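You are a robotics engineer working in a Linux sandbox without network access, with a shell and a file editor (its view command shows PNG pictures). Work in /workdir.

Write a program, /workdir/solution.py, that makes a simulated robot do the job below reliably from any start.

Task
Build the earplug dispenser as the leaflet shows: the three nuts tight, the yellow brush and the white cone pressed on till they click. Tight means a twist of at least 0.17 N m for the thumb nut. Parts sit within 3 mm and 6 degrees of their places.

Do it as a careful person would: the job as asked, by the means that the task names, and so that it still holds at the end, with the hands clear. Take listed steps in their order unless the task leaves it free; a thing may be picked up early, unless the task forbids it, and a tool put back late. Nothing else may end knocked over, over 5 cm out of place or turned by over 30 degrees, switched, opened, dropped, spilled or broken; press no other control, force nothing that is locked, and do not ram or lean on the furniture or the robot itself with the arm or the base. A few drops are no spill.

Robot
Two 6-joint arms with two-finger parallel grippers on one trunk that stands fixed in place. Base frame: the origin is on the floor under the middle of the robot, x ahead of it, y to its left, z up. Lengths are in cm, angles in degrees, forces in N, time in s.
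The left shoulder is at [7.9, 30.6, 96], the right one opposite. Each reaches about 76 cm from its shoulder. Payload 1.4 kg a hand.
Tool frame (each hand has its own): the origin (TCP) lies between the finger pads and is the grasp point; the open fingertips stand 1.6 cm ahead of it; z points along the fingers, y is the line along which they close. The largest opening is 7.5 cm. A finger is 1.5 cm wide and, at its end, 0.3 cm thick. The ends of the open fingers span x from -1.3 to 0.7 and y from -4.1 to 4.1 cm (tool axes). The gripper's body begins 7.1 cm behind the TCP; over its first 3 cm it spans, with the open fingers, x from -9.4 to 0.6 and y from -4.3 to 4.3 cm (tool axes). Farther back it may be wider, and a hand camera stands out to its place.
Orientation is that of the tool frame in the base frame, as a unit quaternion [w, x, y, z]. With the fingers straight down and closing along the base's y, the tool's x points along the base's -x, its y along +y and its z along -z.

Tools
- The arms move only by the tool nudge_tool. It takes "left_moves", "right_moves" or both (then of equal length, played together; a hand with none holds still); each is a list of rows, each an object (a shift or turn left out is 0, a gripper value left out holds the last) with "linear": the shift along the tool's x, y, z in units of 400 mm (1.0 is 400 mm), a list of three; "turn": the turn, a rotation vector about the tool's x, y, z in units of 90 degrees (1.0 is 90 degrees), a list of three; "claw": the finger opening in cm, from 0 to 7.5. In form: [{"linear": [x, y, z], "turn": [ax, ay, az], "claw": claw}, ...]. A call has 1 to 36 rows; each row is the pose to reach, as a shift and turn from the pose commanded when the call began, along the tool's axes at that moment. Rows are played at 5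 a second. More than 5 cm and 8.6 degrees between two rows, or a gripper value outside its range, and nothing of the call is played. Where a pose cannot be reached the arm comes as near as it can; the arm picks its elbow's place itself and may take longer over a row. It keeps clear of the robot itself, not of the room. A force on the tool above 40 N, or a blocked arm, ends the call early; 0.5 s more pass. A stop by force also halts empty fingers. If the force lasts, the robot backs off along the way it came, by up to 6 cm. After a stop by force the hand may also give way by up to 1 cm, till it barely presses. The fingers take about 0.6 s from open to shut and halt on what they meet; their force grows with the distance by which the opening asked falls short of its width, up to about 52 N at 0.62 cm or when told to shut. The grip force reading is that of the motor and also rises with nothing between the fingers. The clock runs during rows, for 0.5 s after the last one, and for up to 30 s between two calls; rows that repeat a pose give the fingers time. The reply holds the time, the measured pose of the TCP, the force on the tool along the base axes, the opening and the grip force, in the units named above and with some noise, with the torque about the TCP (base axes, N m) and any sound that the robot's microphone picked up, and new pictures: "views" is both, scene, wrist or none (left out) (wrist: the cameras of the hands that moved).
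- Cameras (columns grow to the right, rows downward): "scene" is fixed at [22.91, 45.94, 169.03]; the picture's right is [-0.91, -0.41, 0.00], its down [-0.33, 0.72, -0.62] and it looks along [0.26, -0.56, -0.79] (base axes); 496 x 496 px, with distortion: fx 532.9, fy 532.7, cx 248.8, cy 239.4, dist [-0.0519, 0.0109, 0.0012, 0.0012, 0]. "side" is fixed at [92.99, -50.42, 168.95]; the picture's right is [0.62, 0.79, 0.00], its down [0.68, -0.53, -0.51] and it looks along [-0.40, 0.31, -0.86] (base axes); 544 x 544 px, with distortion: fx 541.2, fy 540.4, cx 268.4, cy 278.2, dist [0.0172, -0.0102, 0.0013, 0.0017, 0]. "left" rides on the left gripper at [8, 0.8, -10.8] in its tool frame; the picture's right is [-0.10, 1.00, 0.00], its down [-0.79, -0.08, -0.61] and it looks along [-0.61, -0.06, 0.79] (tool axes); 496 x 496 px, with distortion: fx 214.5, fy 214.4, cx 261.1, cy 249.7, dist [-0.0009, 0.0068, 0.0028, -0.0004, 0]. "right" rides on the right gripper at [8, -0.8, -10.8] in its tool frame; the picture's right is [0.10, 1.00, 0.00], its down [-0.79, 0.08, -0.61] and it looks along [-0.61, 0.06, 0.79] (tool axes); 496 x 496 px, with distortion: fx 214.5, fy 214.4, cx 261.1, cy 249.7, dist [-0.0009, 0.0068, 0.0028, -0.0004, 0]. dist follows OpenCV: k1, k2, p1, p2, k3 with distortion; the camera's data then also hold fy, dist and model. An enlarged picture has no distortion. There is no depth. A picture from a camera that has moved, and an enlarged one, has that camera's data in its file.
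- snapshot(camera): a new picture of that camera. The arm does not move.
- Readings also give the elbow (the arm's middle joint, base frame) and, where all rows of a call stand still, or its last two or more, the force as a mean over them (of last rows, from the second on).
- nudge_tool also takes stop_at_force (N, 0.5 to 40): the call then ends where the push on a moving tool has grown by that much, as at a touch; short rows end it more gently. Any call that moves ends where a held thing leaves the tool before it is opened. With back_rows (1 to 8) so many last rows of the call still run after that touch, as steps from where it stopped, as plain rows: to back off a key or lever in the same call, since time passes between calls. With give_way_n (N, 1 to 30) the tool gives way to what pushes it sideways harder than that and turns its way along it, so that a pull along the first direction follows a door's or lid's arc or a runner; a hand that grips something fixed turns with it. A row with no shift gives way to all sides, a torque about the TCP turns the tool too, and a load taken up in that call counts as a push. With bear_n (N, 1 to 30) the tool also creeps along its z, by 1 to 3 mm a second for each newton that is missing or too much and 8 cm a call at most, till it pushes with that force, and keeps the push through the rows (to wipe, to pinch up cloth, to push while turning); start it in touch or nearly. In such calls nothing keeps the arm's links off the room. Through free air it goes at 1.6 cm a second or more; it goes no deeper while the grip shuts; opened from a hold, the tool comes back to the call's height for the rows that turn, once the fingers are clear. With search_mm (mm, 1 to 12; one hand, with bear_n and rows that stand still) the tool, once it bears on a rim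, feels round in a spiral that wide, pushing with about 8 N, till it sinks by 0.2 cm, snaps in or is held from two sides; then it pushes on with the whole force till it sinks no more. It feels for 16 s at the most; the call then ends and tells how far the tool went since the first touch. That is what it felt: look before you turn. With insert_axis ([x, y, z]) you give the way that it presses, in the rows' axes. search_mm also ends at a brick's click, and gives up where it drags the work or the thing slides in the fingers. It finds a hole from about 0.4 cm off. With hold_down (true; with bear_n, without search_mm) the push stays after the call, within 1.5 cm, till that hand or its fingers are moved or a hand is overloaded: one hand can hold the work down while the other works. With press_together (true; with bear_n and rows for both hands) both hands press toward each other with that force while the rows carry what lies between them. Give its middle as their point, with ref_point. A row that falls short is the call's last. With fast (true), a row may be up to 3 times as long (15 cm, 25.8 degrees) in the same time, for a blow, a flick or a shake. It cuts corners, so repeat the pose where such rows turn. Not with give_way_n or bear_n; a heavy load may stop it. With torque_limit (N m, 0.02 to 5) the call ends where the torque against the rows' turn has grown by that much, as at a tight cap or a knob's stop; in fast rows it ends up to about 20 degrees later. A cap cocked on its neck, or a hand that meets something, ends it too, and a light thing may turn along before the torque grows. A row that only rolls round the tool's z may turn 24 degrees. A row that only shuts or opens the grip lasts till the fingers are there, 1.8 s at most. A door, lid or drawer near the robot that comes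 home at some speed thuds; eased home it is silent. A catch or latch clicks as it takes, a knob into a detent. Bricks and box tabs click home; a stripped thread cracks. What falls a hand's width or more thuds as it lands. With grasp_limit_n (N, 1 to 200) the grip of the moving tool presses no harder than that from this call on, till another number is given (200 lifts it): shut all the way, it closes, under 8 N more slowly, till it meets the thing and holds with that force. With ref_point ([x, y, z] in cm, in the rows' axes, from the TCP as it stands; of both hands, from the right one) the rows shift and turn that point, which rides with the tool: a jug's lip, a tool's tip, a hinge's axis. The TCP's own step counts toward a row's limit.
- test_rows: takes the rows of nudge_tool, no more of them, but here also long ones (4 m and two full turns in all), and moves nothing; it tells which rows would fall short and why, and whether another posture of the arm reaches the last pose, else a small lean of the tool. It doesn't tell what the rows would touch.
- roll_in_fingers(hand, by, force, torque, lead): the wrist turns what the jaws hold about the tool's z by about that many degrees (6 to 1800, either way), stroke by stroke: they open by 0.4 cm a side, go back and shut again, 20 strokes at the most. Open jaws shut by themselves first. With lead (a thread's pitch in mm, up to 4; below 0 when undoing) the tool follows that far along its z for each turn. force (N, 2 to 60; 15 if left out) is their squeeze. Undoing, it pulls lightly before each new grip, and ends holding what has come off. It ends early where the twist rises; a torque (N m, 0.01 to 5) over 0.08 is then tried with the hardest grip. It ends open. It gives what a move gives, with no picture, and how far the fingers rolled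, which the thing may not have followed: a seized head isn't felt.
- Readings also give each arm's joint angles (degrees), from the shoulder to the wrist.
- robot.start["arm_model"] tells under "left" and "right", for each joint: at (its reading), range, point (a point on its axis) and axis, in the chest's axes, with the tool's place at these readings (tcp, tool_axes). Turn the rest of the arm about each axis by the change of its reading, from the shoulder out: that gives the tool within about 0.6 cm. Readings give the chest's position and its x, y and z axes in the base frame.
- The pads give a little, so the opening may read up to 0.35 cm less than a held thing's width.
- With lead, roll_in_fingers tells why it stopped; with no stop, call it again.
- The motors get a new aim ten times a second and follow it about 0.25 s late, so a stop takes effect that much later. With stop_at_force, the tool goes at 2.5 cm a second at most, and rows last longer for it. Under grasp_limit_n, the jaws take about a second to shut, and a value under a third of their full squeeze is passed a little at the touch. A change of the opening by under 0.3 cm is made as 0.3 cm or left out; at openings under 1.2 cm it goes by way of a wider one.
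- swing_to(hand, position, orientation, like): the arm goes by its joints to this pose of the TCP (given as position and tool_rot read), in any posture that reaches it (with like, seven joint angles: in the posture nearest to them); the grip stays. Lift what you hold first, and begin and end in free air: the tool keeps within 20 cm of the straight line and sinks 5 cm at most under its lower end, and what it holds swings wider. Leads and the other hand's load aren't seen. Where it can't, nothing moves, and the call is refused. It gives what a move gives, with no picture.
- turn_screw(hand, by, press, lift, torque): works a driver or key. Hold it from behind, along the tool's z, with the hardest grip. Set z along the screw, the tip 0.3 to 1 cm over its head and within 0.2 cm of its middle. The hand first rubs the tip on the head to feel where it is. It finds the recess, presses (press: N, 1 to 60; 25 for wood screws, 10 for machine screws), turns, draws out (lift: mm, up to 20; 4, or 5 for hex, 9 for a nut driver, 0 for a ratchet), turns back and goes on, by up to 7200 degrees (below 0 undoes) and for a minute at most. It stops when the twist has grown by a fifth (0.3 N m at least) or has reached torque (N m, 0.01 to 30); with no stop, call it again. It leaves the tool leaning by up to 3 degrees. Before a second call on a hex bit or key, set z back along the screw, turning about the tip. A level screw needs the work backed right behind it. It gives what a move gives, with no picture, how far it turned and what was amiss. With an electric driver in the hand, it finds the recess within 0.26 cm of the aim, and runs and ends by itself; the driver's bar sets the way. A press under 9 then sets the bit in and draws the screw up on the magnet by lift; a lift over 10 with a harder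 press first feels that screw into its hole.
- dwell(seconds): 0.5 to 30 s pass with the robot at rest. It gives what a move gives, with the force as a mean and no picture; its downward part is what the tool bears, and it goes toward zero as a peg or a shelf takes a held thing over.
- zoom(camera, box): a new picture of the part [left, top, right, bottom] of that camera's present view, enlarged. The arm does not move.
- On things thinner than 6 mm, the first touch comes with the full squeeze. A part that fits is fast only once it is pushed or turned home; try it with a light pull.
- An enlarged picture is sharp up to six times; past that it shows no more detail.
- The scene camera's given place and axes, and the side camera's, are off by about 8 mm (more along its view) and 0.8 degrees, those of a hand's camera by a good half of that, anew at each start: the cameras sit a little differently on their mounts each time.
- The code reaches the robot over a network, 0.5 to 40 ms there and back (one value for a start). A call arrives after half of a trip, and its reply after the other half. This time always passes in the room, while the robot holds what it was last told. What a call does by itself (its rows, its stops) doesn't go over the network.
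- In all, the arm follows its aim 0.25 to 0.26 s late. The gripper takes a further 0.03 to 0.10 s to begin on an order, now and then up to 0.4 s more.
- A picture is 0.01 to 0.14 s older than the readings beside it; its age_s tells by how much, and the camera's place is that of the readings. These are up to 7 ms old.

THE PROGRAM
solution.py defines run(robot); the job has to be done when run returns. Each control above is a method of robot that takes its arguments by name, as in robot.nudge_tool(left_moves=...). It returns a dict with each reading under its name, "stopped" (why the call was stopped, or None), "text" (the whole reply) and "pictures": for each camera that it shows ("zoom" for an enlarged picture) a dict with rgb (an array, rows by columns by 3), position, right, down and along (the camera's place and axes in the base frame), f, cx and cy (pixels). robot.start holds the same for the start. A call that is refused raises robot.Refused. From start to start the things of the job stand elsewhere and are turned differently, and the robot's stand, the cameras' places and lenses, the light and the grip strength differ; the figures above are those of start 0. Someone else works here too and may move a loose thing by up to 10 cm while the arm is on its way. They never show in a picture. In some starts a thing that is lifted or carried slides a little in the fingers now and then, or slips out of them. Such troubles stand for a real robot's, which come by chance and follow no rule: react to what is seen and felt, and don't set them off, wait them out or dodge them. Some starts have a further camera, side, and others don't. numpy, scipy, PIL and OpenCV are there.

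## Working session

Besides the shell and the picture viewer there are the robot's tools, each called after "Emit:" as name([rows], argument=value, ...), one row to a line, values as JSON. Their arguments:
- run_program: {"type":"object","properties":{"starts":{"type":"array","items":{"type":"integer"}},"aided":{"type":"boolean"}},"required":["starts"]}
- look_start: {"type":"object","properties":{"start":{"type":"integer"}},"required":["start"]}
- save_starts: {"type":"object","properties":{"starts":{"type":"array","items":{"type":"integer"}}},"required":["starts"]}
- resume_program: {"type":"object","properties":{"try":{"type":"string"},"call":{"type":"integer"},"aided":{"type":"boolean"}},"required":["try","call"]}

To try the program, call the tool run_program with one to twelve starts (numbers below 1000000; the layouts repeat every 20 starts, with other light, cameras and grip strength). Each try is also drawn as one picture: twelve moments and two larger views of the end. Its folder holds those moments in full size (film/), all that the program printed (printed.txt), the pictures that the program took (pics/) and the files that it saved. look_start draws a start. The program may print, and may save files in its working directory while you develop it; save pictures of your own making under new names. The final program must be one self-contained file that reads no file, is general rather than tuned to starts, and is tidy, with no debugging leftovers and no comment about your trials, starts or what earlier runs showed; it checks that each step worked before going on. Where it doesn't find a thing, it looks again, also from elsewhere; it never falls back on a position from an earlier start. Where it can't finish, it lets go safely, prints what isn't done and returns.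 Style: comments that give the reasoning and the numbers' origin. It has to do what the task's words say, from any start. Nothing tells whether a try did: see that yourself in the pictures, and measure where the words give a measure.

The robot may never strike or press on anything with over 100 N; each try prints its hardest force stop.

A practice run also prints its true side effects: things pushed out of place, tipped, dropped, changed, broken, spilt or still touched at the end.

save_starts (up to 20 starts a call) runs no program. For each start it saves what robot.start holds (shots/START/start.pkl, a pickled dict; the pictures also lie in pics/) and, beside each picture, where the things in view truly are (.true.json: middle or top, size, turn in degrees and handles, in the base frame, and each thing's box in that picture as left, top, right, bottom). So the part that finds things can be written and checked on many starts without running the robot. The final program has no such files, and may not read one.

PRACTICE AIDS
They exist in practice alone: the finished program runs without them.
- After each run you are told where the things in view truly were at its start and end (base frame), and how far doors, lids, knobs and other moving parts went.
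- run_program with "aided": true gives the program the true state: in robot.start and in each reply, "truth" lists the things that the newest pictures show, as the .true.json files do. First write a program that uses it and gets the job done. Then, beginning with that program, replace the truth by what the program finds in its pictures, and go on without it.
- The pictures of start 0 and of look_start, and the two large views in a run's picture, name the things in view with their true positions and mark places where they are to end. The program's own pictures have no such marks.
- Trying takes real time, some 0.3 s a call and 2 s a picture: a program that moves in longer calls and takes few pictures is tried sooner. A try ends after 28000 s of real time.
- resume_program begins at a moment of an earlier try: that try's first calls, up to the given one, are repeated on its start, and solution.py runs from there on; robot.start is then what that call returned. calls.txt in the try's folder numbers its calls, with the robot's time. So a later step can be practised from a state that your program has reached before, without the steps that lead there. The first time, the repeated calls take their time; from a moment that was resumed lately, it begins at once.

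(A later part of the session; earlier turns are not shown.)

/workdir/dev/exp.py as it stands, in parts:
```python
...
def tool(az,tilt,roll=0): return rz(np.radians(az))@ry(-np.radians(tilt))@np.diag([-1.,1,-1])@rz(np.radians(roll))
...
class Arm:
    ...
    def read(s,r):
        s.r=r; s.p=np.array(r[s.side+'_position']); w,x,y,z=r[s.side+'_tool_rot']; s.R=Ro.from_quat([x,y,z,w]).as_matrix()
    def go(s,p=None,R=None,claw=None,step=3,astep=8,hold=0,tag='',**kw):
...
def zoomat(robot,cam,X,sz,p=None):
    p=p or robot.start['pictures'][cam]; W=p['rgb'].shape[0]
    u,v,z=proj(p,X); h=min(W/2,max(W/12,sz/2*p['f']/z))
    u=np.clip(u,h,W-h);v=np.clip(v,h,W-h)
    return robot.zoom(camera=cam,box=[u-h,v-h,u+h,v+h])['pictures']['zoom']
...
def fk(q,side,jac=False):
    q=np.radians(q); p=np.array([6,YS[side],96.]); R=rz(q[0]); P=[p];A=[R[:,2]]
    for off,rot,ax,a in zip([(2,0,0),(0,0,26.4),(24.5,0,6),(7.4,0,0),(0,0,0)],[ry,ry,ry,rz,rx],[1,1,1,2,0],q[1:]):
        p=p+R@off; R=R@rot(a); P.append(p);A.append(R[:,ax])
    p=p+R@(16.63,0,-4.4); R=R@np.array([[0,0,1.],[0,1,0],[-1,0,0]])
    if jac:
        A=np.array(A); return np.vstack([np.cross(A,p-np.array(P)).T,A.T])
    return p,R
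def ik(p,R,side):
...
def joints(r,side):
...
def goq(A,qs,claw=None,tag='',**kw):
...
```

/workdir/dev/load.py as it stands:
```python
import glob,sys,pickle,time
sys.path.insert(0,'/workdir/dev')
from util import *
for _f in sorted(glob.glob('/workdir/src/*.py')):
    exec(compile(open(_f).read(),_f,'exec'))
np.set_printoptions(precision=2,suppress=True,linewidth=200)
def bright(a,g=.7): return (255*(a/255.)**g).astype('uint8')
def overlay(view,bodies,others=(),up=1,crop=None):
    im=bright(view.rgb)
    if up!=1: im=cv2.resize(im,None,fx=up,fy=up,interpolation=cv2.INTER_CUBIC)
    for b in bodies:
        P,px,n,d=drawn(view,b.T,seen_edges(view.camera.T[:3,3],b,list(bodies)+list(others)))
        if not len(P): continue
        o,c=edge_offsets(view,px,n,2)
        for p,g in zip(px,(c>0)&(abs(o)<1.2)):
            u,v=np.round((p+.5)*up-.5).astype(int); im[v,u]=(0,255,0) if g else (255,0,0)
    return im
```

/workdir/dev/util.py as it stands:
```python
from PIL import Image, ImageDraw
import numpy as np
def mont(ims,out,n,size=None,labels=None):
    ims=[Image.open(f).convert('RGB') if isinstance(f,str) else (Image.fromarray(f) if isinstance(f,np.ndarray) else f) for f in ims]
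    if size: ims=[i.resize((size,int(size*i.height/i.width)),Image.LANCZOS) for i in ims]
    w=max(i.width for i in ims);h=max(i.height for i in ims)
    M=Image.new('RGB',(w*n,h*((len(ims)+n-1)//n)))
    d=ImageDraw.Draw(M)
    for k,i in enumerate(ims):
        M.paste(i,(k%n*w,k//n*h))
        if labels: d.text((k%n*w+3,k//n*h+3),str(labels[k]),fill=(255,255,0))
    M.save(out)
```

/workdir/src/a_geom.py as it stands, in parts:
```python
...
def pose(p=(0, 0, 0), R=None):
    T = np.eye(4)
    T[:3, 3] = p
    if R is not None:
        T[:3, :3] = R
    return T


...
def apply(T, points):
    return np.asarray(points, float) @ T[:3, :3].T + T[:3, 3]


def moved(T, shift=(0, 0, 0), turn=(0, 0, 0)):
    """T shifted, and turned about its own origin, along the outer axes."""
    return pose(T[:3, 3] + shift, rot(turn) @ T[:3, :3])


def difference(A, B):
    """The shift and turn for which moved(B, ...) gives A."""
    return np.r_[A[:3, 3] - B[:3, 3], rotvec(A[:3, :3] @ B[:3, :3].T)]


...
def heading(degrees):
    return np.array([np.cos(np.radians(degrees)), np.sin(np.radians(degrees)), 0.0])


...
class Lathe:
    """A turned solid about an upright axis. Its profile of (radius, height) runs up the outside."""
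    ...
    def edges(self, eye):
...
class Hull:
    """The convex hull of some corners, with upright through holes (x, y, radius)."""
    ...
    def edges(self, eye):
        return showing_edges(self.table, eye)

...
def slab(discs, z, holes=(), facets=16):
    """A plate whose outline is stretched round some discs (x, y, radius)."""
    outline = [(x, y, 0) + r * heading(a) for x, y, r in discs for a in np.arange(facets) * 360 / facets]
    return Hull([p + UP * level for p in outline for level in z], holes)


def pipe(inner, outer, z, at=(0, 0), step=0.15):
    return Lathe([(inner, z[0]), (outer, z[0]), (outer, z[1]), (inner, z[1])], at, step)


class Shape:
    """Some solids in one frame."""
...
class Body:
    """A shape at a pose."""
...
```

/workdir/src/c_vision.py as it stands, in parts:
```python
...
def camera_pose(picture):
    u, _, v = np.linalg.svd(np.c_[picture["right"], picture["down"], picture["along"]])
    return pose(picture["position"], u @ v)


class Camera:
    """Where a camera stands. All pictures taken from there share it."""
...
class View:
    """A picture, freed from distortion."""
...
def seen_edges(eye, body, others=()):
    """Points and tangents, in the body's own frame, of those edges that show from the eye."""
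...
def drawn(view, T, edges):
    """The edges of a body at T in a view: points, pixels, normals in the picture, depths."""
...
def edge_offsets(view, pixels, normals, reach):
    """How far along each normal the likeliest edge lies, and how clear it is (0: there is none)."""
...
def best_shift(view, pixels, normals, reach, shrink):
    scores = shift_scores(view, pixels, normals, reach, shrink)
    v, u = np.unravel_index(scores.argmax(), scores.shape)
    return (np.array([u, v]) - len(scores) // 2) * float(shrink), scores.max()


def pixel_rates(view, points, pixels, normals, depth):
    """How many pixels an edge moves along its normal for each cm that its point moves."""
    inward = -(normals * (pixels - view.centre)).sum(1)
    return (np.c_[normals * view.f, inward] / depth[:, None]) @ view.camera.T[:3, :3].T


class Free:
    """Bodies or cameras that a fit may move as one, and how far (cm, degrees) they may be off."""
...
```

View /tmp/a.png

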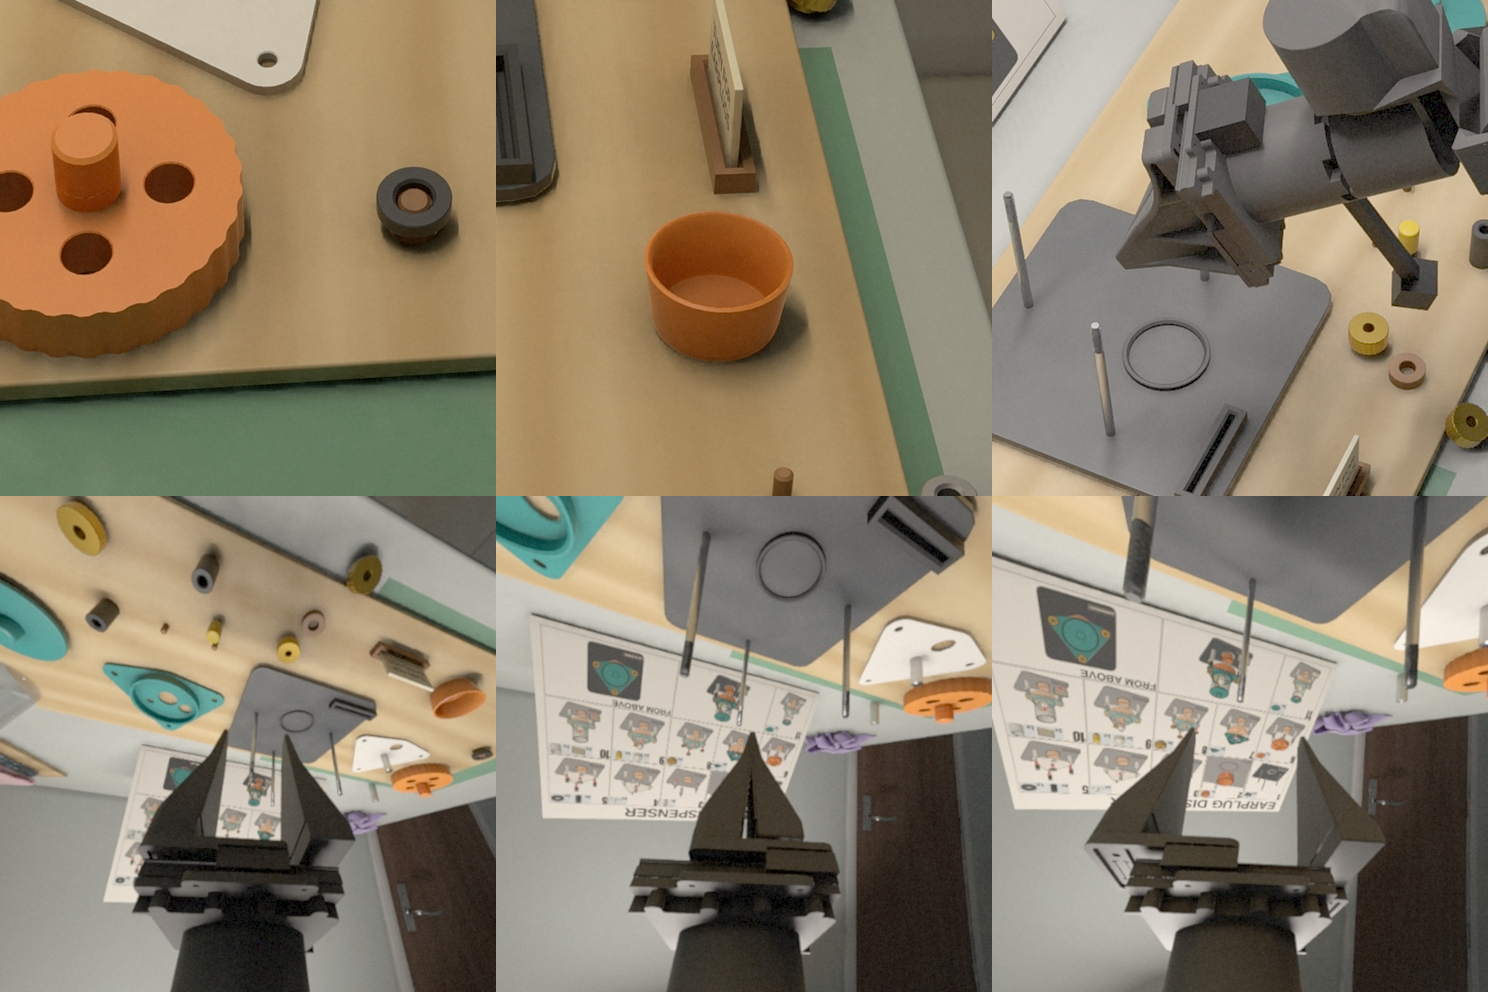

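```bash
cd /workdir; cat > dev/dims.py <<'EOF'
from load import *
from scipy.spatial import cKDTree
def fit_dims(views,build,P,keys,cams,reach,poses=None,freebody=(),cam_prior=(1,1),sig=.3,others=(),start=None):
    """one GN step on dimensions P[keys], cameras and free bodies. build(P)->list of Body"""
    def mk(P):
        B=build(P)
        for b in B:
            if poses and b.name in poses: b.T=poses[b.name]
        return B
    B=mk(P); D=.002
    BP={k:mk({**P,k:P[k]+D}) for k in keys}
    dep={(k,i):not(np.array_equal(b.T,c.T) and all(np.array_equal(s.table,t.table) for s,t in zip(b.shape.solids,c.shape.solids))) for k in keys for i,(b,c) in enumerate(zip(B,BP[k]))}
    n=len(keys)+6*len(cams)+6*len(freebody); Js=[];O=[];W=[]
    for cam in {v.camera for v in views}:
        eye=cam.T[:3,3]
        for i,b in enumerate(B):
            if hasattr(cam,'only') and b.name not in cam.only: continue
            BB=[x for x in B if not hasattr(cam,'only') or x.name in cam.only]
            E=seen_edges(eye,b,BB+list(others)+getattr(cam,'others',[]))
            if not len(E): continue
            pert={}
            for k in keys:
                if dep[k,i]:
                    c=BP[k][i]; X=apply(c.T,c.shape.edges(apply(inv(c.T),eye))[:,0]); pert[k]=(cKDTree(X),X)
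            for v in views:
                if v.camera is not cam: continue
                X,px,nr,d=drawn(v,b.T,E)
                if not len(X): continue
                o,c=edge_offsets(v,px,nr,reach); g=pixel_rates(v,X,px,nr,d); J=np.zeros((len(X),n))
                for j,k in enumerate(keys):
                    if k in pert:
                        dd,ix=pert[k][0].query(X); J[:,j]=np.where(dd<5*D,((pert[k][1][ix]-X)*g).sum(1)/D,0)
                if cam in cams:
                    j=len(keys)+6*cams.index(cam); J[:,j:j+6]=-np.c_[g,np.radians(np.cross(X-eye,g))]
                if b.name in freebody:
                    j=len(keys)+6*len(cams)+6*freebody.index(b.name); J[:,j:j+6]=np.c_[g,np.radians(np.cross(X-b.T[:3,3],g))]
                Js.append(J);O.append(o);W.append(c/np.hypot(.4,.005*v.f/d)**2)
    J=np.concatenate(Js);O=np.concatenate(O);W=np.concatenate(W)
    pr=np.r_[[1/sig**2]*len(keys),([1/cam_prior[0]**2]*3+[1/cam_prior[1]**2]*3)*len(cams),([1]*3+[.01]*3)*len(freebody)]
    s=np.zeros(n)
    for wd in(1,.5,.35,.35):
        w=W/(1+((O-J@s)/max(wd*reach,1))**2)**2; H=J.T@(J*w[:,None])+np.diag(pr); s=np.linalg.solve(H,J.T@(w*O))
    for j,k in enumerate(keys): P[k]+=s[j]
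    for j,c in enumerate(cams): c.T=moved(c.T,*s[len(keys)+6*j:][:6].reshape(2,3))
    for j,nm in enumerate(freebody): poses[nm]=moved(poses[nm],*s[len(keys)+6*len(cams)+6*j:][:6].reshape(2,3))
    return mk(P),np.mean(abs(O[W>0])<1),np.sqrt(np.diag(np.linalg.inv(H)))[:len(keys)]
def coarse(view,bodies,reach,shrink,rolls=(0,),others=()):
    cam=view.camera; T0=cam.T; best=(-1,)
    E=[seen_edges(T0[:3,3],b,list(bodies)+list(others)) for b in bodies]
    for ro in rolls:
        cam.T=T0@pose(R=rot((0,0,ro)))
        d=[drawn(view,b.T,e) for b,e in zip(bodies,E)]
        s,sc=best_shift(view,np.concatenate([x[1] for x in d]),np.concatenate([x[2] for x in d]),reach,shrink)
        if sc>best[0]: best=(sc,cam.T@pose(R=rot(np.degrees([s[1]/view.f,-s[0]/view.f,0]))))
    cam.T=best[1]; return best[0]
EOF
cat > dev/fit1.py <<'EOF'
from dims import *
P=dict(bx0=-19.2,bx1=11,by0=-38,by1=38.5,bt=1.1,w=9,wr=2,t=.6,R=6.6,nx=-2.04,ny=6.28,rr=.25,rh=10.8,rc=.08,cx=-2.6,ci=2.25,co=2.55,ch=.9,sx=-8,sy=5.4,sw=.6,sl=3.3,sh=1.6,siw=.2,sil=2.9,
 pr=1.15,pb=-2.6,pbr=2.1,at=.4,ah=.36,ao=1.0,ar=.6,ahh=3.9,ac=.12,ct=.5,chh=.4,cc=1.25,cri=4.1,cro=4.4,crh=1.7,fx=1.2,fy=2.35,fr=.9,gx=1.2,gy=-2.35,gr=.5,
 wR=5.05,wt=2.2,wh=1.0,whh=4.8,wc=.1,whr=.8,whx=2.6,u0=2.1,u1=2.4,ui=2.2,uh=2.6,kx=-16,ky=5.5,kw=.6,kl=3.3,kh=.7,px=-15.5,py=-3,pR=1.05,pi=.5,ph=.8)
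def build(P):
    globals().update(P)
    J=pose((61,-12,75.1)); rods=[(R,0),(nx,ny),(nx,-ny)]
    B=[Body('board',Shape(box((bx0,bx1),(by0,by1),(-bt,0),.6)),J),
     Body('base',Shape(slab([(a*(w-wr),b*(w-wr),wr) for a in(-1,1) for b in(-1,1)],(0,t)),*[Lathe([(0,t),(rr,t),(rr,rh-rc),(rr-rc,rh),(0,rh)],x) for x in rods],pipe(ci,co,(t,ch),(cx,0)),box((sx-sw,sx+sw),(sy-sl,sy+sl),(t,sh)),box((sx-siw,sx+siw),(sy-sil,sy+sil),(sh-.001,sh+.001)),
        box((kx-kw,kx+kw),(ky-kl,ky+kl),(0,kh)),pipe(pi,pR,(0,ph),(px,py))),J)]
    discs=[(x,y,pr) for x,y in rods]+[(pb,0,pbr)]
    B.append(Body('axle',Shape(slab(discs,(0,at),[(x,y,ah) for x,y in rods]+[(cx,0,ao)],32),Lathe([(0,at),(ar,at),(ar,ahh-ac),(ar-ac,ahh),(0,ahh)])),pose((61,7,75.1))))
    B.append(Body('collar',Shape(slab(discs,(0,ct),[(x,y,chh) for x,y in rods]+[(0,0,cc),(fx,fy,fr),(gx,gy,gr)],32),pipe(cri,cro,(ct,crh),step=.3)),pose((61,-30.5,75.1))))
    B.append(Body('wheel',Shape(slab([(0,0,wR)],(0,wt),[(*(whx*heading(a))[:2],whr) for a in(0,90,180,270)],48),Lathe([(0,wt),(wh,wt),(wh,whh-wc),(wh-wc,whh),(0,whh)])),pose((65,20,75.1))))
    B.append(Body('cup',Shape(Lathe([(0,0),(u0,0),(u1,uh),(ui,uh),(u0-.2,.2),(0,.2)])),pose((46.5,3,75.1))))
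    B.append(Body('card',Shape(box((-.15,.15),(-2.8,2.8),(0,4.2))),pose((45,-6.5,75.1))))
    return B
if __name__=='__main__':
    Z={s:pickle.load(open(f'/workdir/runs/004_start{s}/zooms.pkl','rb')) for s in(0,20,40,60)}
    views=[];cams=[];B=build(P);V={}
    for s in Z:
        for c in('scene','side'):
            cam=Camera((s,c),camera_pose(Z[s][c,'full'])); full=View(Z[s][c,'full'],cam)
            sc=coarse(full,B,24,1,(-1,0,1)); F=Free(cam,1,1); fit([full],B,[F],reaches=(4,3,2,2))
            vs={k[1]:View(p,cam) for k,p in Z[s].items() if k[0]==c and k[1]!='full'}
            fit(list(vs.values()),B,[F],reaches=(10,6,4)); print(s,c,sc,difference(cam.T,F.start))
            views+=vs.values();cams.append(cam);V[s,c]=vs
    keys=[k for k in P if k not in('pb',)]
    for reach in(12,8,6,4,3,3,2,2):
        B,q,sd=fit_dims(views,build,P,keys,cams,reach);print(reach,q)
    print(', '.join('%s=%.3f'%kv for kv in P.items()))
    pickle.dump((P,{c.name:c.T for c in cams}),open('/workdir/dev/fit1.pkl','wb'))
    mont([overlay(V[k][n],B) for k,n in[((20,'side'),'base'),((20,'side'),'collar'),((40,'scene'),'axle'),((40,'scene'),'cup'),((40,'scene'),'wheel'),((20,'side'),'small')]],'/tmp/a.png',3)
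EOF
cd dev; time python3 fit1.py
```

```text
0 scene 0.46878353 [ 0.49  0.47 -0.96 -0.31 -0.03 -0.48]
0 side 0.44942987 [-1.18  1.07  1.68 -0.79 -0.91  0.2 ]
20 scene 0.461797 [-0.55  0.55 -0.71  0.27 -0.6   0.27]
20 side 0.37425268 [ 0.71 -0.73 -1.7   0.72 -0.06  0.44]
40 scene 0.4456257 [-0.22 -1.13 -2.12 -0.48 -0.02  0.12]
40 side 0.38290095 [ 0.7  -0.04 -1.68  0.25 -0.44  0.56]
60 scene 0.46243626 [-0.43  0.13  0.68 -0.05  0.06  0.32]
60 side 0.44845748 [-0.84  0.28  0.03  0.06 -0.56  0.34]
12 0.2998556868404438
8 0.5849770825257109
6 0.7043187827619799
4 0.7568340671094197
3 0.7791886585583518
3 0.7796454533860477
2 0.8133290884007216
2 0.8128905836246161
bx0=-19.472, bx1=10.466, by0=-37.960, by1=38.284, bt=0.840, w=8.972, wr=2.161, t=0.795, R=6.602, nx=-2.200, ny=6.197, rr=0.282, rh=11.072, rc=0.094, cx=-2.704, ci=2.257, co=2.522, ch=0.777, sx=-8.084, sy=5.496, sw=0.489, sl=3.299, sh=1.738, siw=0.095, sil=2.987, pr=1.301, pb=-2.600, pbr=2.160, at=0.509, ah=0.357, ao=0.992, ar=0.589, ahh=3.780, ac=-0.000, ct=0.480, chh=0.359, cc=1.211, cri=4.162, cro=4.195, crh=1.447, fx=1.291, fy=2.359, fr=0.842, gx=1.297, gy=-2.372, gr=0.450, wR=5.151, wt=2.189, wh=1.095, whh=4.826, wc=0.150, whr=0.846, whx=2.704, u0=2.020, u1=2.398, ui=2.223, uh=2.647, kx=-16.008, ky=5.507, kw=0.691, kl=3.297, kh=0.934, px=-15.619, py=-2.996, pR=0.954, pi=0.551, ph=0.796
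real	0m27.655s
user	0m28.996s
sys	0m0.624s
```

View /tmp/a.png

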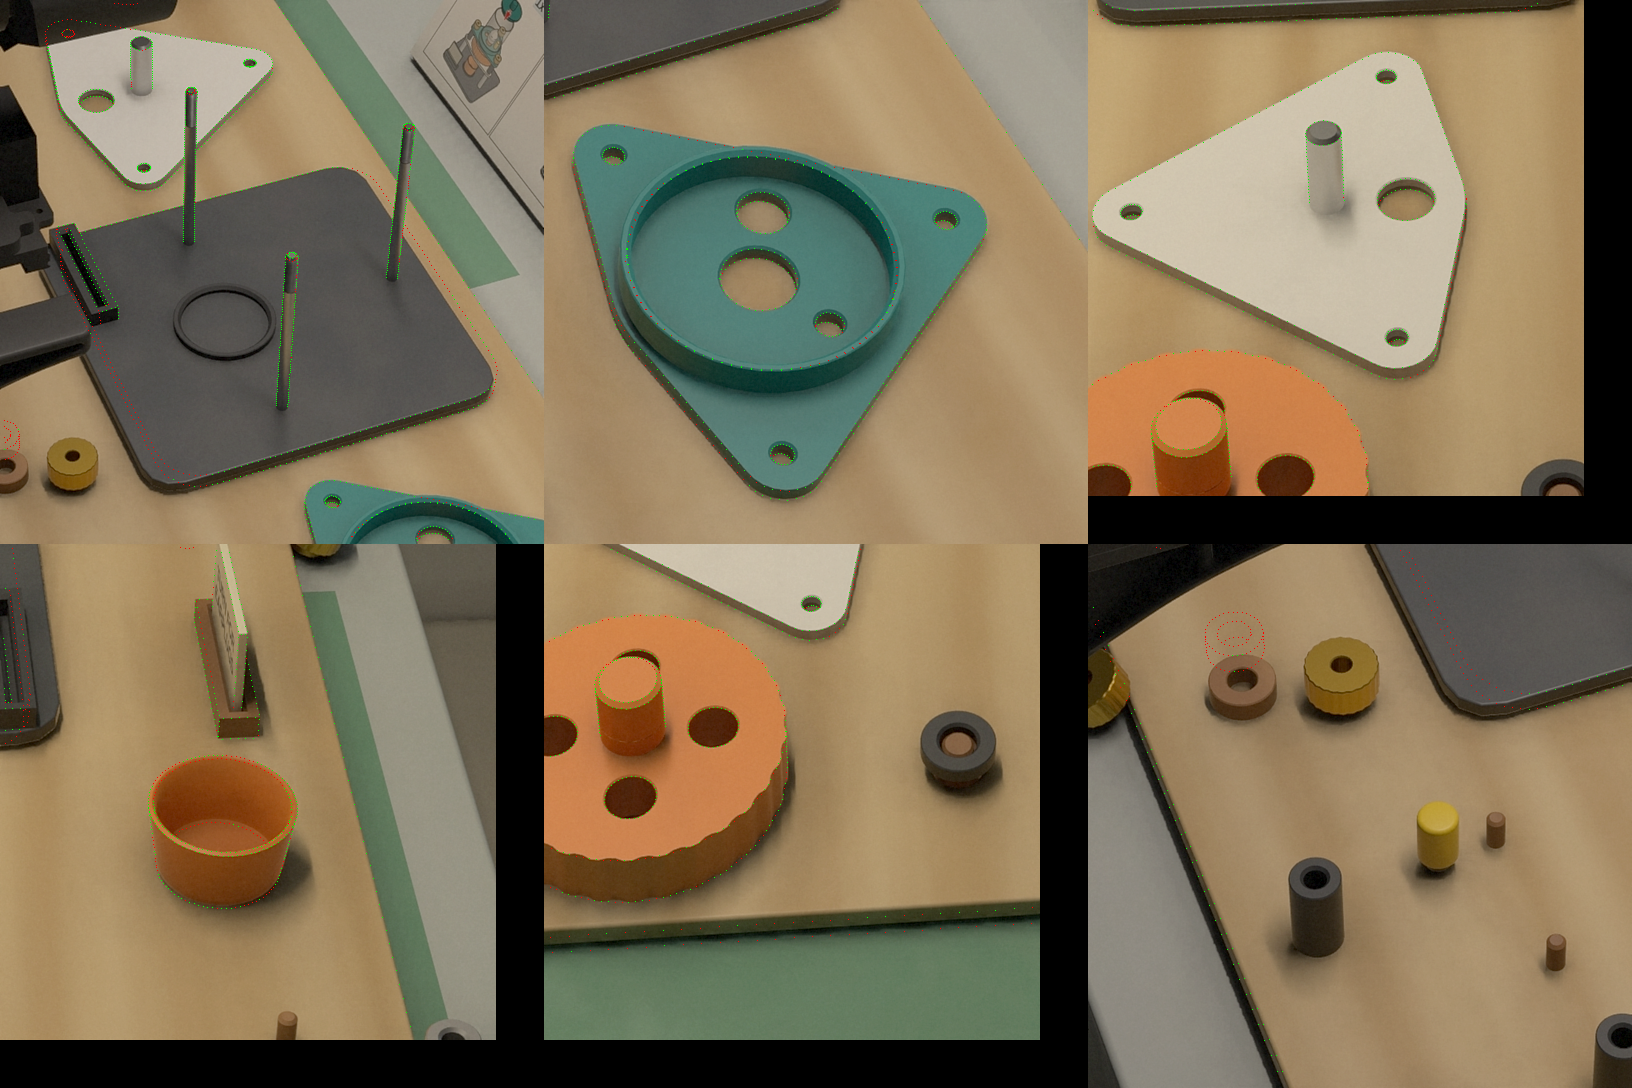

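```bash
cd /workdir/dev; python3 - <<'EOF'
import re
s=open('fit1.py').read()
s=s.replace("def build(P):","""P.update(bx0=-19.472, bx1=10.466, by0=-37.960, by1=38.0, bt=0.840, w=8.972, wr=2., t=0.795, R=6.602, nx=-2.200, ny=6.197, rr=0.282, rh=11.072, rc=0.094, cx=-2.704, ci=2.2, co=2.5, ch=1.1, sx=-8.1, sy=5.496, sw=0.6, sl=3.299, sh=1.738, siw=0.25, sil=2.9, pr=1.301, pb=-2.600, pbr=2.160, at=0.509, ah=0.357, ao=0.992, ar=0.589, ahh=3.9, ac=.15, ct=0.5, chh=0.359, cc=1.211, cri=4.08, cro=4.38, crh=1.7, fx=1.291, fy=2.359, fr=0.842, gx=1.297, gy=-2.372, gr=0.450, wR=5.151, wt=2.189, wh=1.095, whh=4.826, wc=0.150, whr=0.846, whx=2.704, u0=2.020, u1=2.398, ui=2.223, uh=2.6, kx=-16.008, ky=5.507, kw=0.691, kl=3.297, kh=0.934, px=-16, py=-5, pR=1.1, pi=0.5, ph=0.796,w0=-9.8,w1=8.4,crc=.12)
def build(P):""")
s=s.replace("(a*(w-wr),b*(w-wr),wr) for a in(-1,1)","(a,b*(w-wr),wr) for a in(w0+wr,w1-wr)").replace("pipe(cri,cro,(ct,crh),step=.3)","Lathe([(cri,ct),(cro,ct),(cro,crh),(cri+crc,crh),(cri,crh-crc)],step=.3)")
open('fit1.py','w').write(s)
EOF
python3 fit1.py | tail -2
cat > wr1.py <<'EOF'
from fit1 import *
import exp
P,C=pickle.load(open('fit1.pkl','rb')); B=build(P); ims=[]
hand=Shape(box((-9,1),(-8,8),(-20,-6)),Hull([(x,y,-6) for x in(-7,1) for y in(-8,8)]+[(0,y,1.6) for y in(-4,4)]))
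for s in(0,20):
    LOG,out,st=pickle.load(open(f'/workdir/runs/005_start{s}/log.pkl','rb'))
    for l in LOG:
        r=l[4]
        if not r['pictures']: continue
        p=r['pictures'][l[1]]; cam=Camera('w',camera_pose(p)); T0=cam.T; v=View(p,cam)
        q=exp.joints(r,l[1]); T=pose(*exp.fk(q,l[1])); H=[Body('h',hand,T)]
        sc=coarse(v,B,30,2,range(-6,7,2),H); F=Free(cam,1,4); t=fit([v],B,[F],H,reaches=(10,8,6,4,3,2,2))
        n=sum(x[1] for x in t.values()); ok=sum(x[0]*x[1] for x in t.values())/n
        Tt=cam.T@inv(T0)@T; d=difference(Tt,T); Rz=rot((0,0,-q[0]))
        print(s,l[0],q.round(0),'%.2f'%ok,n,'cam',Rz@difference(cam.T,T0)[:3],'tcp',Rz@d[:3],'rot(tool)',T[:3,:3].T@d[3:])
        ims.append(overlay(v,B,H))
        if l[0] in('R0','L0') and s==0: print((inv(T)@T0)[:3].round(4).tolist())
mont(ims[1:4]+ims[15:18],'/tmp/a.png',3)
EOF
python3 wr1.py
```

```text
2 0.83510451944412
bx0=-19.473, bx1=10.461, by0=-37.960, by1=37.968, bt=0.840, w=8.972, wr=1.556, t=0.799, R=6.599, nx=-2.203, ny=6.198, rr=0.282, rh=11.069, rc=0.094, cx=-2.702, ci=2.169, co=2.379, ch=0.900, sx=-8.091, sy=5.495, sw=0.496, sl=3.301, sh=1.741, siw=0.099, sil=2.986, pr=1.301, pb=-2.600, pbr=2.160, at=0.512, ah=0.357, ao=0.993, ar=0.589, ahh=3.780, ac=-0.004, ct=0.477, chh=0.357, cc=1.210, cri=4.159, cro=4.388, crh=1.689, fx=1.286, fy=2.358, fr=0.841, gx=1.294, gy=-2.372, gr=0.449, wR=5.149, wt=2.195, wh=1.095, whh=4.831, wc=0.149, whr=0.845, whx=2.704, u0=2.039, u1=2.397, ui=2.223, uh=2.643, kx=-16.007, ky=5.507, kw=0.693, kl=3.296, kh=0.930, px=-16.004, py=-4.992, pR=1.088, pi=0.495, ph=0.804, w0=-9.900, w1=8.510, crc=0.234
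0 R0 [ 8. 26.  0. 65.  0.  1.] 0.57 854 cam [-0.6  -0.16  0.67] tcp [-0.93 -0.2   0.45] rot(tool) [ 0.6   1.64 -0.54]
[[0.097, -0.7864, -0.61, 7.9947], [0.9953, 0.0768, 0.0593, -0.6804], [0.0003, -0.6129, 0.7901, -10.8574]]
0 R1 [13. 28.  0. 42.  1. -1.] 0.74 2945 cam [-1.26 -0.02 -0.09] tcp [-1.38 -0.2  -0.29] rot(tool) [ 1.28  0.98 -0.46]
0 R2 [ 13.  34. -10.  37.   1.  -1.] 0.78 2874 cam [-1.25 -0.04 -0.39] tcp [-1.35 -0.18 -0.64] rot(tool) [ 1.17  1.08 -0.6 ]
0 R3 [ 18.  38. -10.  18.   1.  -1.] 0.82 2066 cam [-1.18 -0.12 -0.83] tcp [-1.23 -0.26 -1.14] rot(tool) [ 1.28  1.29 -0.76]
0 R4 [ 17.  48. -25.  17.   1.  -1.] 0.30 982 cam [-0.29 -0.25 -1.03] tcp [-0.42  0.27 -1.86] rot(tool) [-1.67  3.57 -1.5 ]
0 R5 [ 22.  48. -19.   5. -27.  17.] 0.35 539 cam [-0.13 -0.09 -0.06] tcp [-0.03 -0.   -1.93] rot(tool) [ 1.51  7.75 -3.49]
0 R6 [ 11.  47. -17.   3.  29. -18.] 0.83 1231 cam [-0.78 -0.23 -1.22] tcp [-0.68 -0.31 -1.55] rot(tool) [0.49 1.46 0.18]
0 R7 [ 21.  33.  22. -32.  -0.  -0.] 0.49 1720 cam [-0.03 -0.32 -1.45] tcp [ 0.13 -0.17 -2.26] rot(tool) [-0.6   3.5  -0.32]
0 R8 [ 0. 40. -9. 23. -0.  0.] 0.80 1338 cam [-1.15  0.37 -0.57] tcp [-1.21  0.31 -0.77] rot(tool) [ 0.79  0.82 -0.63]
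0 R9 [-4. 38. -9. 26.  2. 55.] 0.81 1008 cam [-0.54  1.36 -0.44] tcp [-0.71  1.22 -0.59] rot(tool) [ 2.02  0.01 -0.84]
0 R10 [  4.  38.  -9.  28.  -2. -55.] 0.67 1556 cam [-0.84 -0.99 -0.33] tcp [-1.07 -1.01 -0.64] rot(tool) [-1.22  1.11 -0.37]
0 R11 [ 35.  51. -43.  70.  -1.  -0.] 0.73 2019 cam [-1.25 -0.25 -0.07] tcp [-1.42 -0.47 -0.25] rot(tool) [ 1.78  0.98 -0.86]
0 R12 [-19.  46. -34.  66.  -1.   0.] 0.73 913 cam [-0.95  0.49 -0.11] tcp [-1.05  0.57 -0.21] rot(tool) [ 0.39  0.55 -1.12]
0 R13 [ -1.  48. -33.  86.  -1.   1.] 0.79 1253 cam [-0.85  0.3   0.58] tcp [-0.78  0.17  0.6 ] rot(tool) [ 0.87 -0.33 -0.2 ]
0 L0 [-15.  34. -11.  68.   0.   1.] 0.62 608 cam [1.15 0.38 0.54] tcp [0.74 0.27 0.26] rot(tool) [-2.28  1.81  3.99]
[[-0.0976, -0.7856, -0.611, 7.9781], [0.9952, -0.0773, -0.0595, 0.7893], [-0.0005, -0.6139, 0.7894, -10.7585]]
0 L1 [-17.  45. -27.  53.   0.  -2.] 0.73 2650 cam [0.16 0.18 0.09] tcp [0.14 0.07 0.07] rot(tool) [-2.37 -0.21  3.97]
0 L2 [-20.  45. -21.  26.   0.  -1.] 0.78 2158 cam [0.16 0.09 0.22] tcp [0.13 0.01 0.12] rot(tool) [-2.36  0.15  3.76]
0 L3 [-37.  50. -23.  -1.   1.  -2.] 0.81 1067 cam [0.18 0.06 0.16] tcp [ 0.2  -0.12  0.02] rot(tool) [-2.1   0.29  4.11]
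0 L4 [-37.  50.  -8. -31.   1.  -1.] 0.76 645 cam [ 0.13  0.09 -0.04] tcp [ 0.18 -0.09 -0.17] rot(tool) [-2.01  0.3   4.04]
0 L5 [-10.  59. -37.  12.   1.  -0.] 0.92 39 cam [-0.05 -0.21  0.05] tcp [-0.07 -0.36  0.19] rot(tool) [-2.09 -0.89  3.81]
20 R0 [ 8. 26. -0. 65.  1.  1.] 0.71 773 cam [ 0.08 -0.32  0.09] tcp [-0.28 -0.49 -0.15] rot(tool) [0.93 1.78 0.  ]
20 R1 [13. 28. -0. 42.  1. -1.] 0.77 2722 cam [-0.05 -0.42 -0.02] tcp [-0.33 -0.6  -0.43] rot(tool) [ 1.01  2.07 -0.12]
20 R2 [ 13.  34. -11.  38.   1.  -1.] 0.81 2792 cam [-0.07 -0.43 -0.12] tcp [-0.28 -0.6  -0.58] rot(tool) [ 1.04  2.15 -0.2 ]
20 R3 [ 18.  38. -11.  18.   1.  -1.] 0.85 1808 cam [-0.12 -0.52 -0.3 ] tcp [-0.21 -0.69 -0.85] rot(tool) [ 1.15  2.33 -0.39]
20 R4 [ 17.  48. -25.  17.   1.  -1.] 0.25 922 cam [ 0.02 -0.36 -0.11] tcp [-0.13 -0.05 -1.18] rot(tool) [-0.87  4.61 -1.06]
20 R5 [ 22.  48. -19.   6. -27.  17.] 0.42 441 cam [ 0.18  0.07 -0.19] tcp [-0.13 -0.56 -1.04] rot(tool) [ 3.74  3.61 -0.3 ]
20 R6 [ 11.  47. -18.   3.  28. -18.] 0.67 1147 cam [-0.53 -0.21  0.02] tcp [-0.31 -0.4  -0.58] rot(tool) [1.23 2.59 0.29]
20 R7 [ 21.  33.  23. -33.  -0.  -0.] 0.51 1576 cam [ 0.02 -0.64 -0.2 ] tcp [ 0.26 -0.78 -1.41] rot(tool) [0.12 5.34 0.86]
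20 R8 [  0.  41. -10.  23.  -0.   0.] 0.85 1291 cam [-0.01 -0.06 -0.2 ] tcp [-0.14 -0.15 -0.62] rot(tool) [ 0.7   1.84 -0.31]
20 R9 [ -4.  39. -10.  26.   2.  55.] 0.86 833 cam [-0.1   0.13 -0.61] tcp [-0.29  0.14 -0.93] rot(tool) [ 1.84  0.97 -0.52]
20 R10 [  4.  39. -10.  28.  -2. -55.] 0.78 1084 cam [ 0.02 -0.12 -0.28] tcp [-0.14 -0.4  -0.71] rot(tool) [-0.83  2.25  0.1 ]
20 R11 [ 35.  51. -44.  71.  -1.  -0.] 0.77 1921 cam [ 0.01 -0.66 -0.2 ] tcp [-0.31 -0.92 -0.54] rot(tool) [ 1.72  1.94 -0.57]
20 R12 [-19.  46. -34.  66.  -1.   0.] 0.84 868 cam [0.02 0.11 0.07] tcp [-0.22  0.04 -0.2 ] rot(tool) [ 0.62  1.5  -0.32]
20 R13 [ -1.  48. -33.  86.  -1.   1.] 0.83 769 cam [ 0.45 -0.34  0.1 ] tcp [ 0.22 -0.43 -0.  ] rot(tool) [0.49 1.08 0.  ]
20 L0 [-15.  33. -11.  68.   0.   0.] 0.73 363 cam [4.02 0.85 0.98] tcp [2.65 0.64 0.11] rot(tool) [-1.5   6.67  4.  ]
20 L1 [-17.  45. -26.  53.   0.  -2.] 0.73 2302 cam [ 0.92 -0.01  0.07] tcp [0.9  0.07 0.05] rot(tool) [-3.23 -0.17  3.76]
20 L2 [-20.  45. -21.  26.   0.  -1.] 0.77 1965 cam [ 0.91 -0.07  0.49] tcp [0.89 0.   0.37] rot(tool) [-3.06  0.26  3.61]
20 L3 [-37.  50. -23.  -1.   1.  -1.] 0.79 1036 cam [ 0.75 -0.09  0.73] tcp [ 0.78 -0.1   0.58] rot(tool) [-2.89  0.37  3.98]
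20 L4 [-37.  50.  -8. -31.   1.  -1.] 0.75 617 cam [ 0.51 -0.09  0.69] tcp [ 0.6 -0.1  0.5] rot(tool) [-2.79  0.59  3.92]
20 L5 [-10.  58. -37.  11.   1.  -0.] 0.14 158 cam [-0.95 -0.15  0.04] tcp [-1.14 -1.97 -0.15] rot(tool) [ 2.44 -0.04  9.87]
```

```bash
cd /workdir
cat dev/exp.py > solution.py; cat >> solution.py <<'EOF'
def run(robot):
    import sys; sys.stdout=open('log.txt','w')
    t=time.time(); rng=np.random.default_rng(1)
    arms={s:Arm(robot,s) for s in('left','right')}; D=[]
    for side,sg in(('right',-1),('left',1)):
        A=arms[side]
        # hand pictures
        for i,(ti,ro,w) in enumerate([(0,0,7.5),(0,0,3.0),(60,90,6.0),(60,-90,0.0),(80,0,1.6),(20,60,4.5)]):
            r=A.go((50,-58 if sg<0 else 25,[84,84,97,97,97,92][i]),tool(-30 if sg<0 else -5,ti+10,ro),hold=3,claw=w,views='wrist')
            d=dict(kind='hand',side=side,r=r,cmd=ik(A.cp,A.cR,side))
            d['z']=[robot.zoom(camera=side,box=[165,190,345,370])['pictures']['zoom']]
            for c in('scene','side'): d[c]=[zoomat(robot,c,A.p-A.R[:,2]*3,10),zoomat(robot,c,A.p-A.R[:,2]*10,32)]
            D.append(d)
        for i in range(18):
            while True:
                az=rng.uniform(-12,30) if sg<0 else rng.uniform(-38,-10); rr=rng.uniform(46,66)
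                p=np.array([6+rr*np.cos(np.radians(az)),30*sg+rr*np.sin(np.radians(az)),rng.uniform(93,97)])
                R=tool(az+rng.uniform(-25,25),rng.uniform(0,55),rng.uniform(-1,1)**3*70)
                q=ik(p,R,side)
                if np.isfinite(q).all() and q[2]>-45 and q[3]<80: break
            r=A.go(p,R,hold=3,claw=0,views='wrist')
            D.append(dict(kind='cal',side=side,r=r,cmd=ik(A.cp,A.cR,side),z=[robot.zoom(camera=side,box=b)['pictures']['zoom'] for b in([20,10,260,250],[240,10,480,250])]))
        q=ik(A.cp,A.cR,side)
        for s in(1,-1,1,-1):
            r=goq(A,[q+s*.5,q+s*1.5,q+s*2.5,q+s*2.5,q+s*2.5],views='wrist',fast=True)
            D.append(dict(kind='lash',side=side,r=r,cmd=ik(A.cp,A.cR,side),z=[robot.zoom(camera=side,box=b)['pictures']['zoom'] for b in([20,10,260,250],[240,10,480,250])]))
        A.go((24,48*sg,100),tool(45*sg,10),claw=7.5)
    Z={}
    for cam in('scene','side'):
        Z[cam,'full']=robot.snapshot(camera=cam)['pictures'][cam]
        for n,X,sz in [('base',(60,-11.5,79),27),('l',(57,14,76),34),('r',(57,-34,76),34)]: Z[cam,n]=zoomat(robot,cam,X,sz)
    pickle.dump((D,Z),open('cal.pkl','wb'))
    sys.stdout=sys.__stdout__
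    print('real',time.time()-t)
EOF
```

```text
(no output)
```

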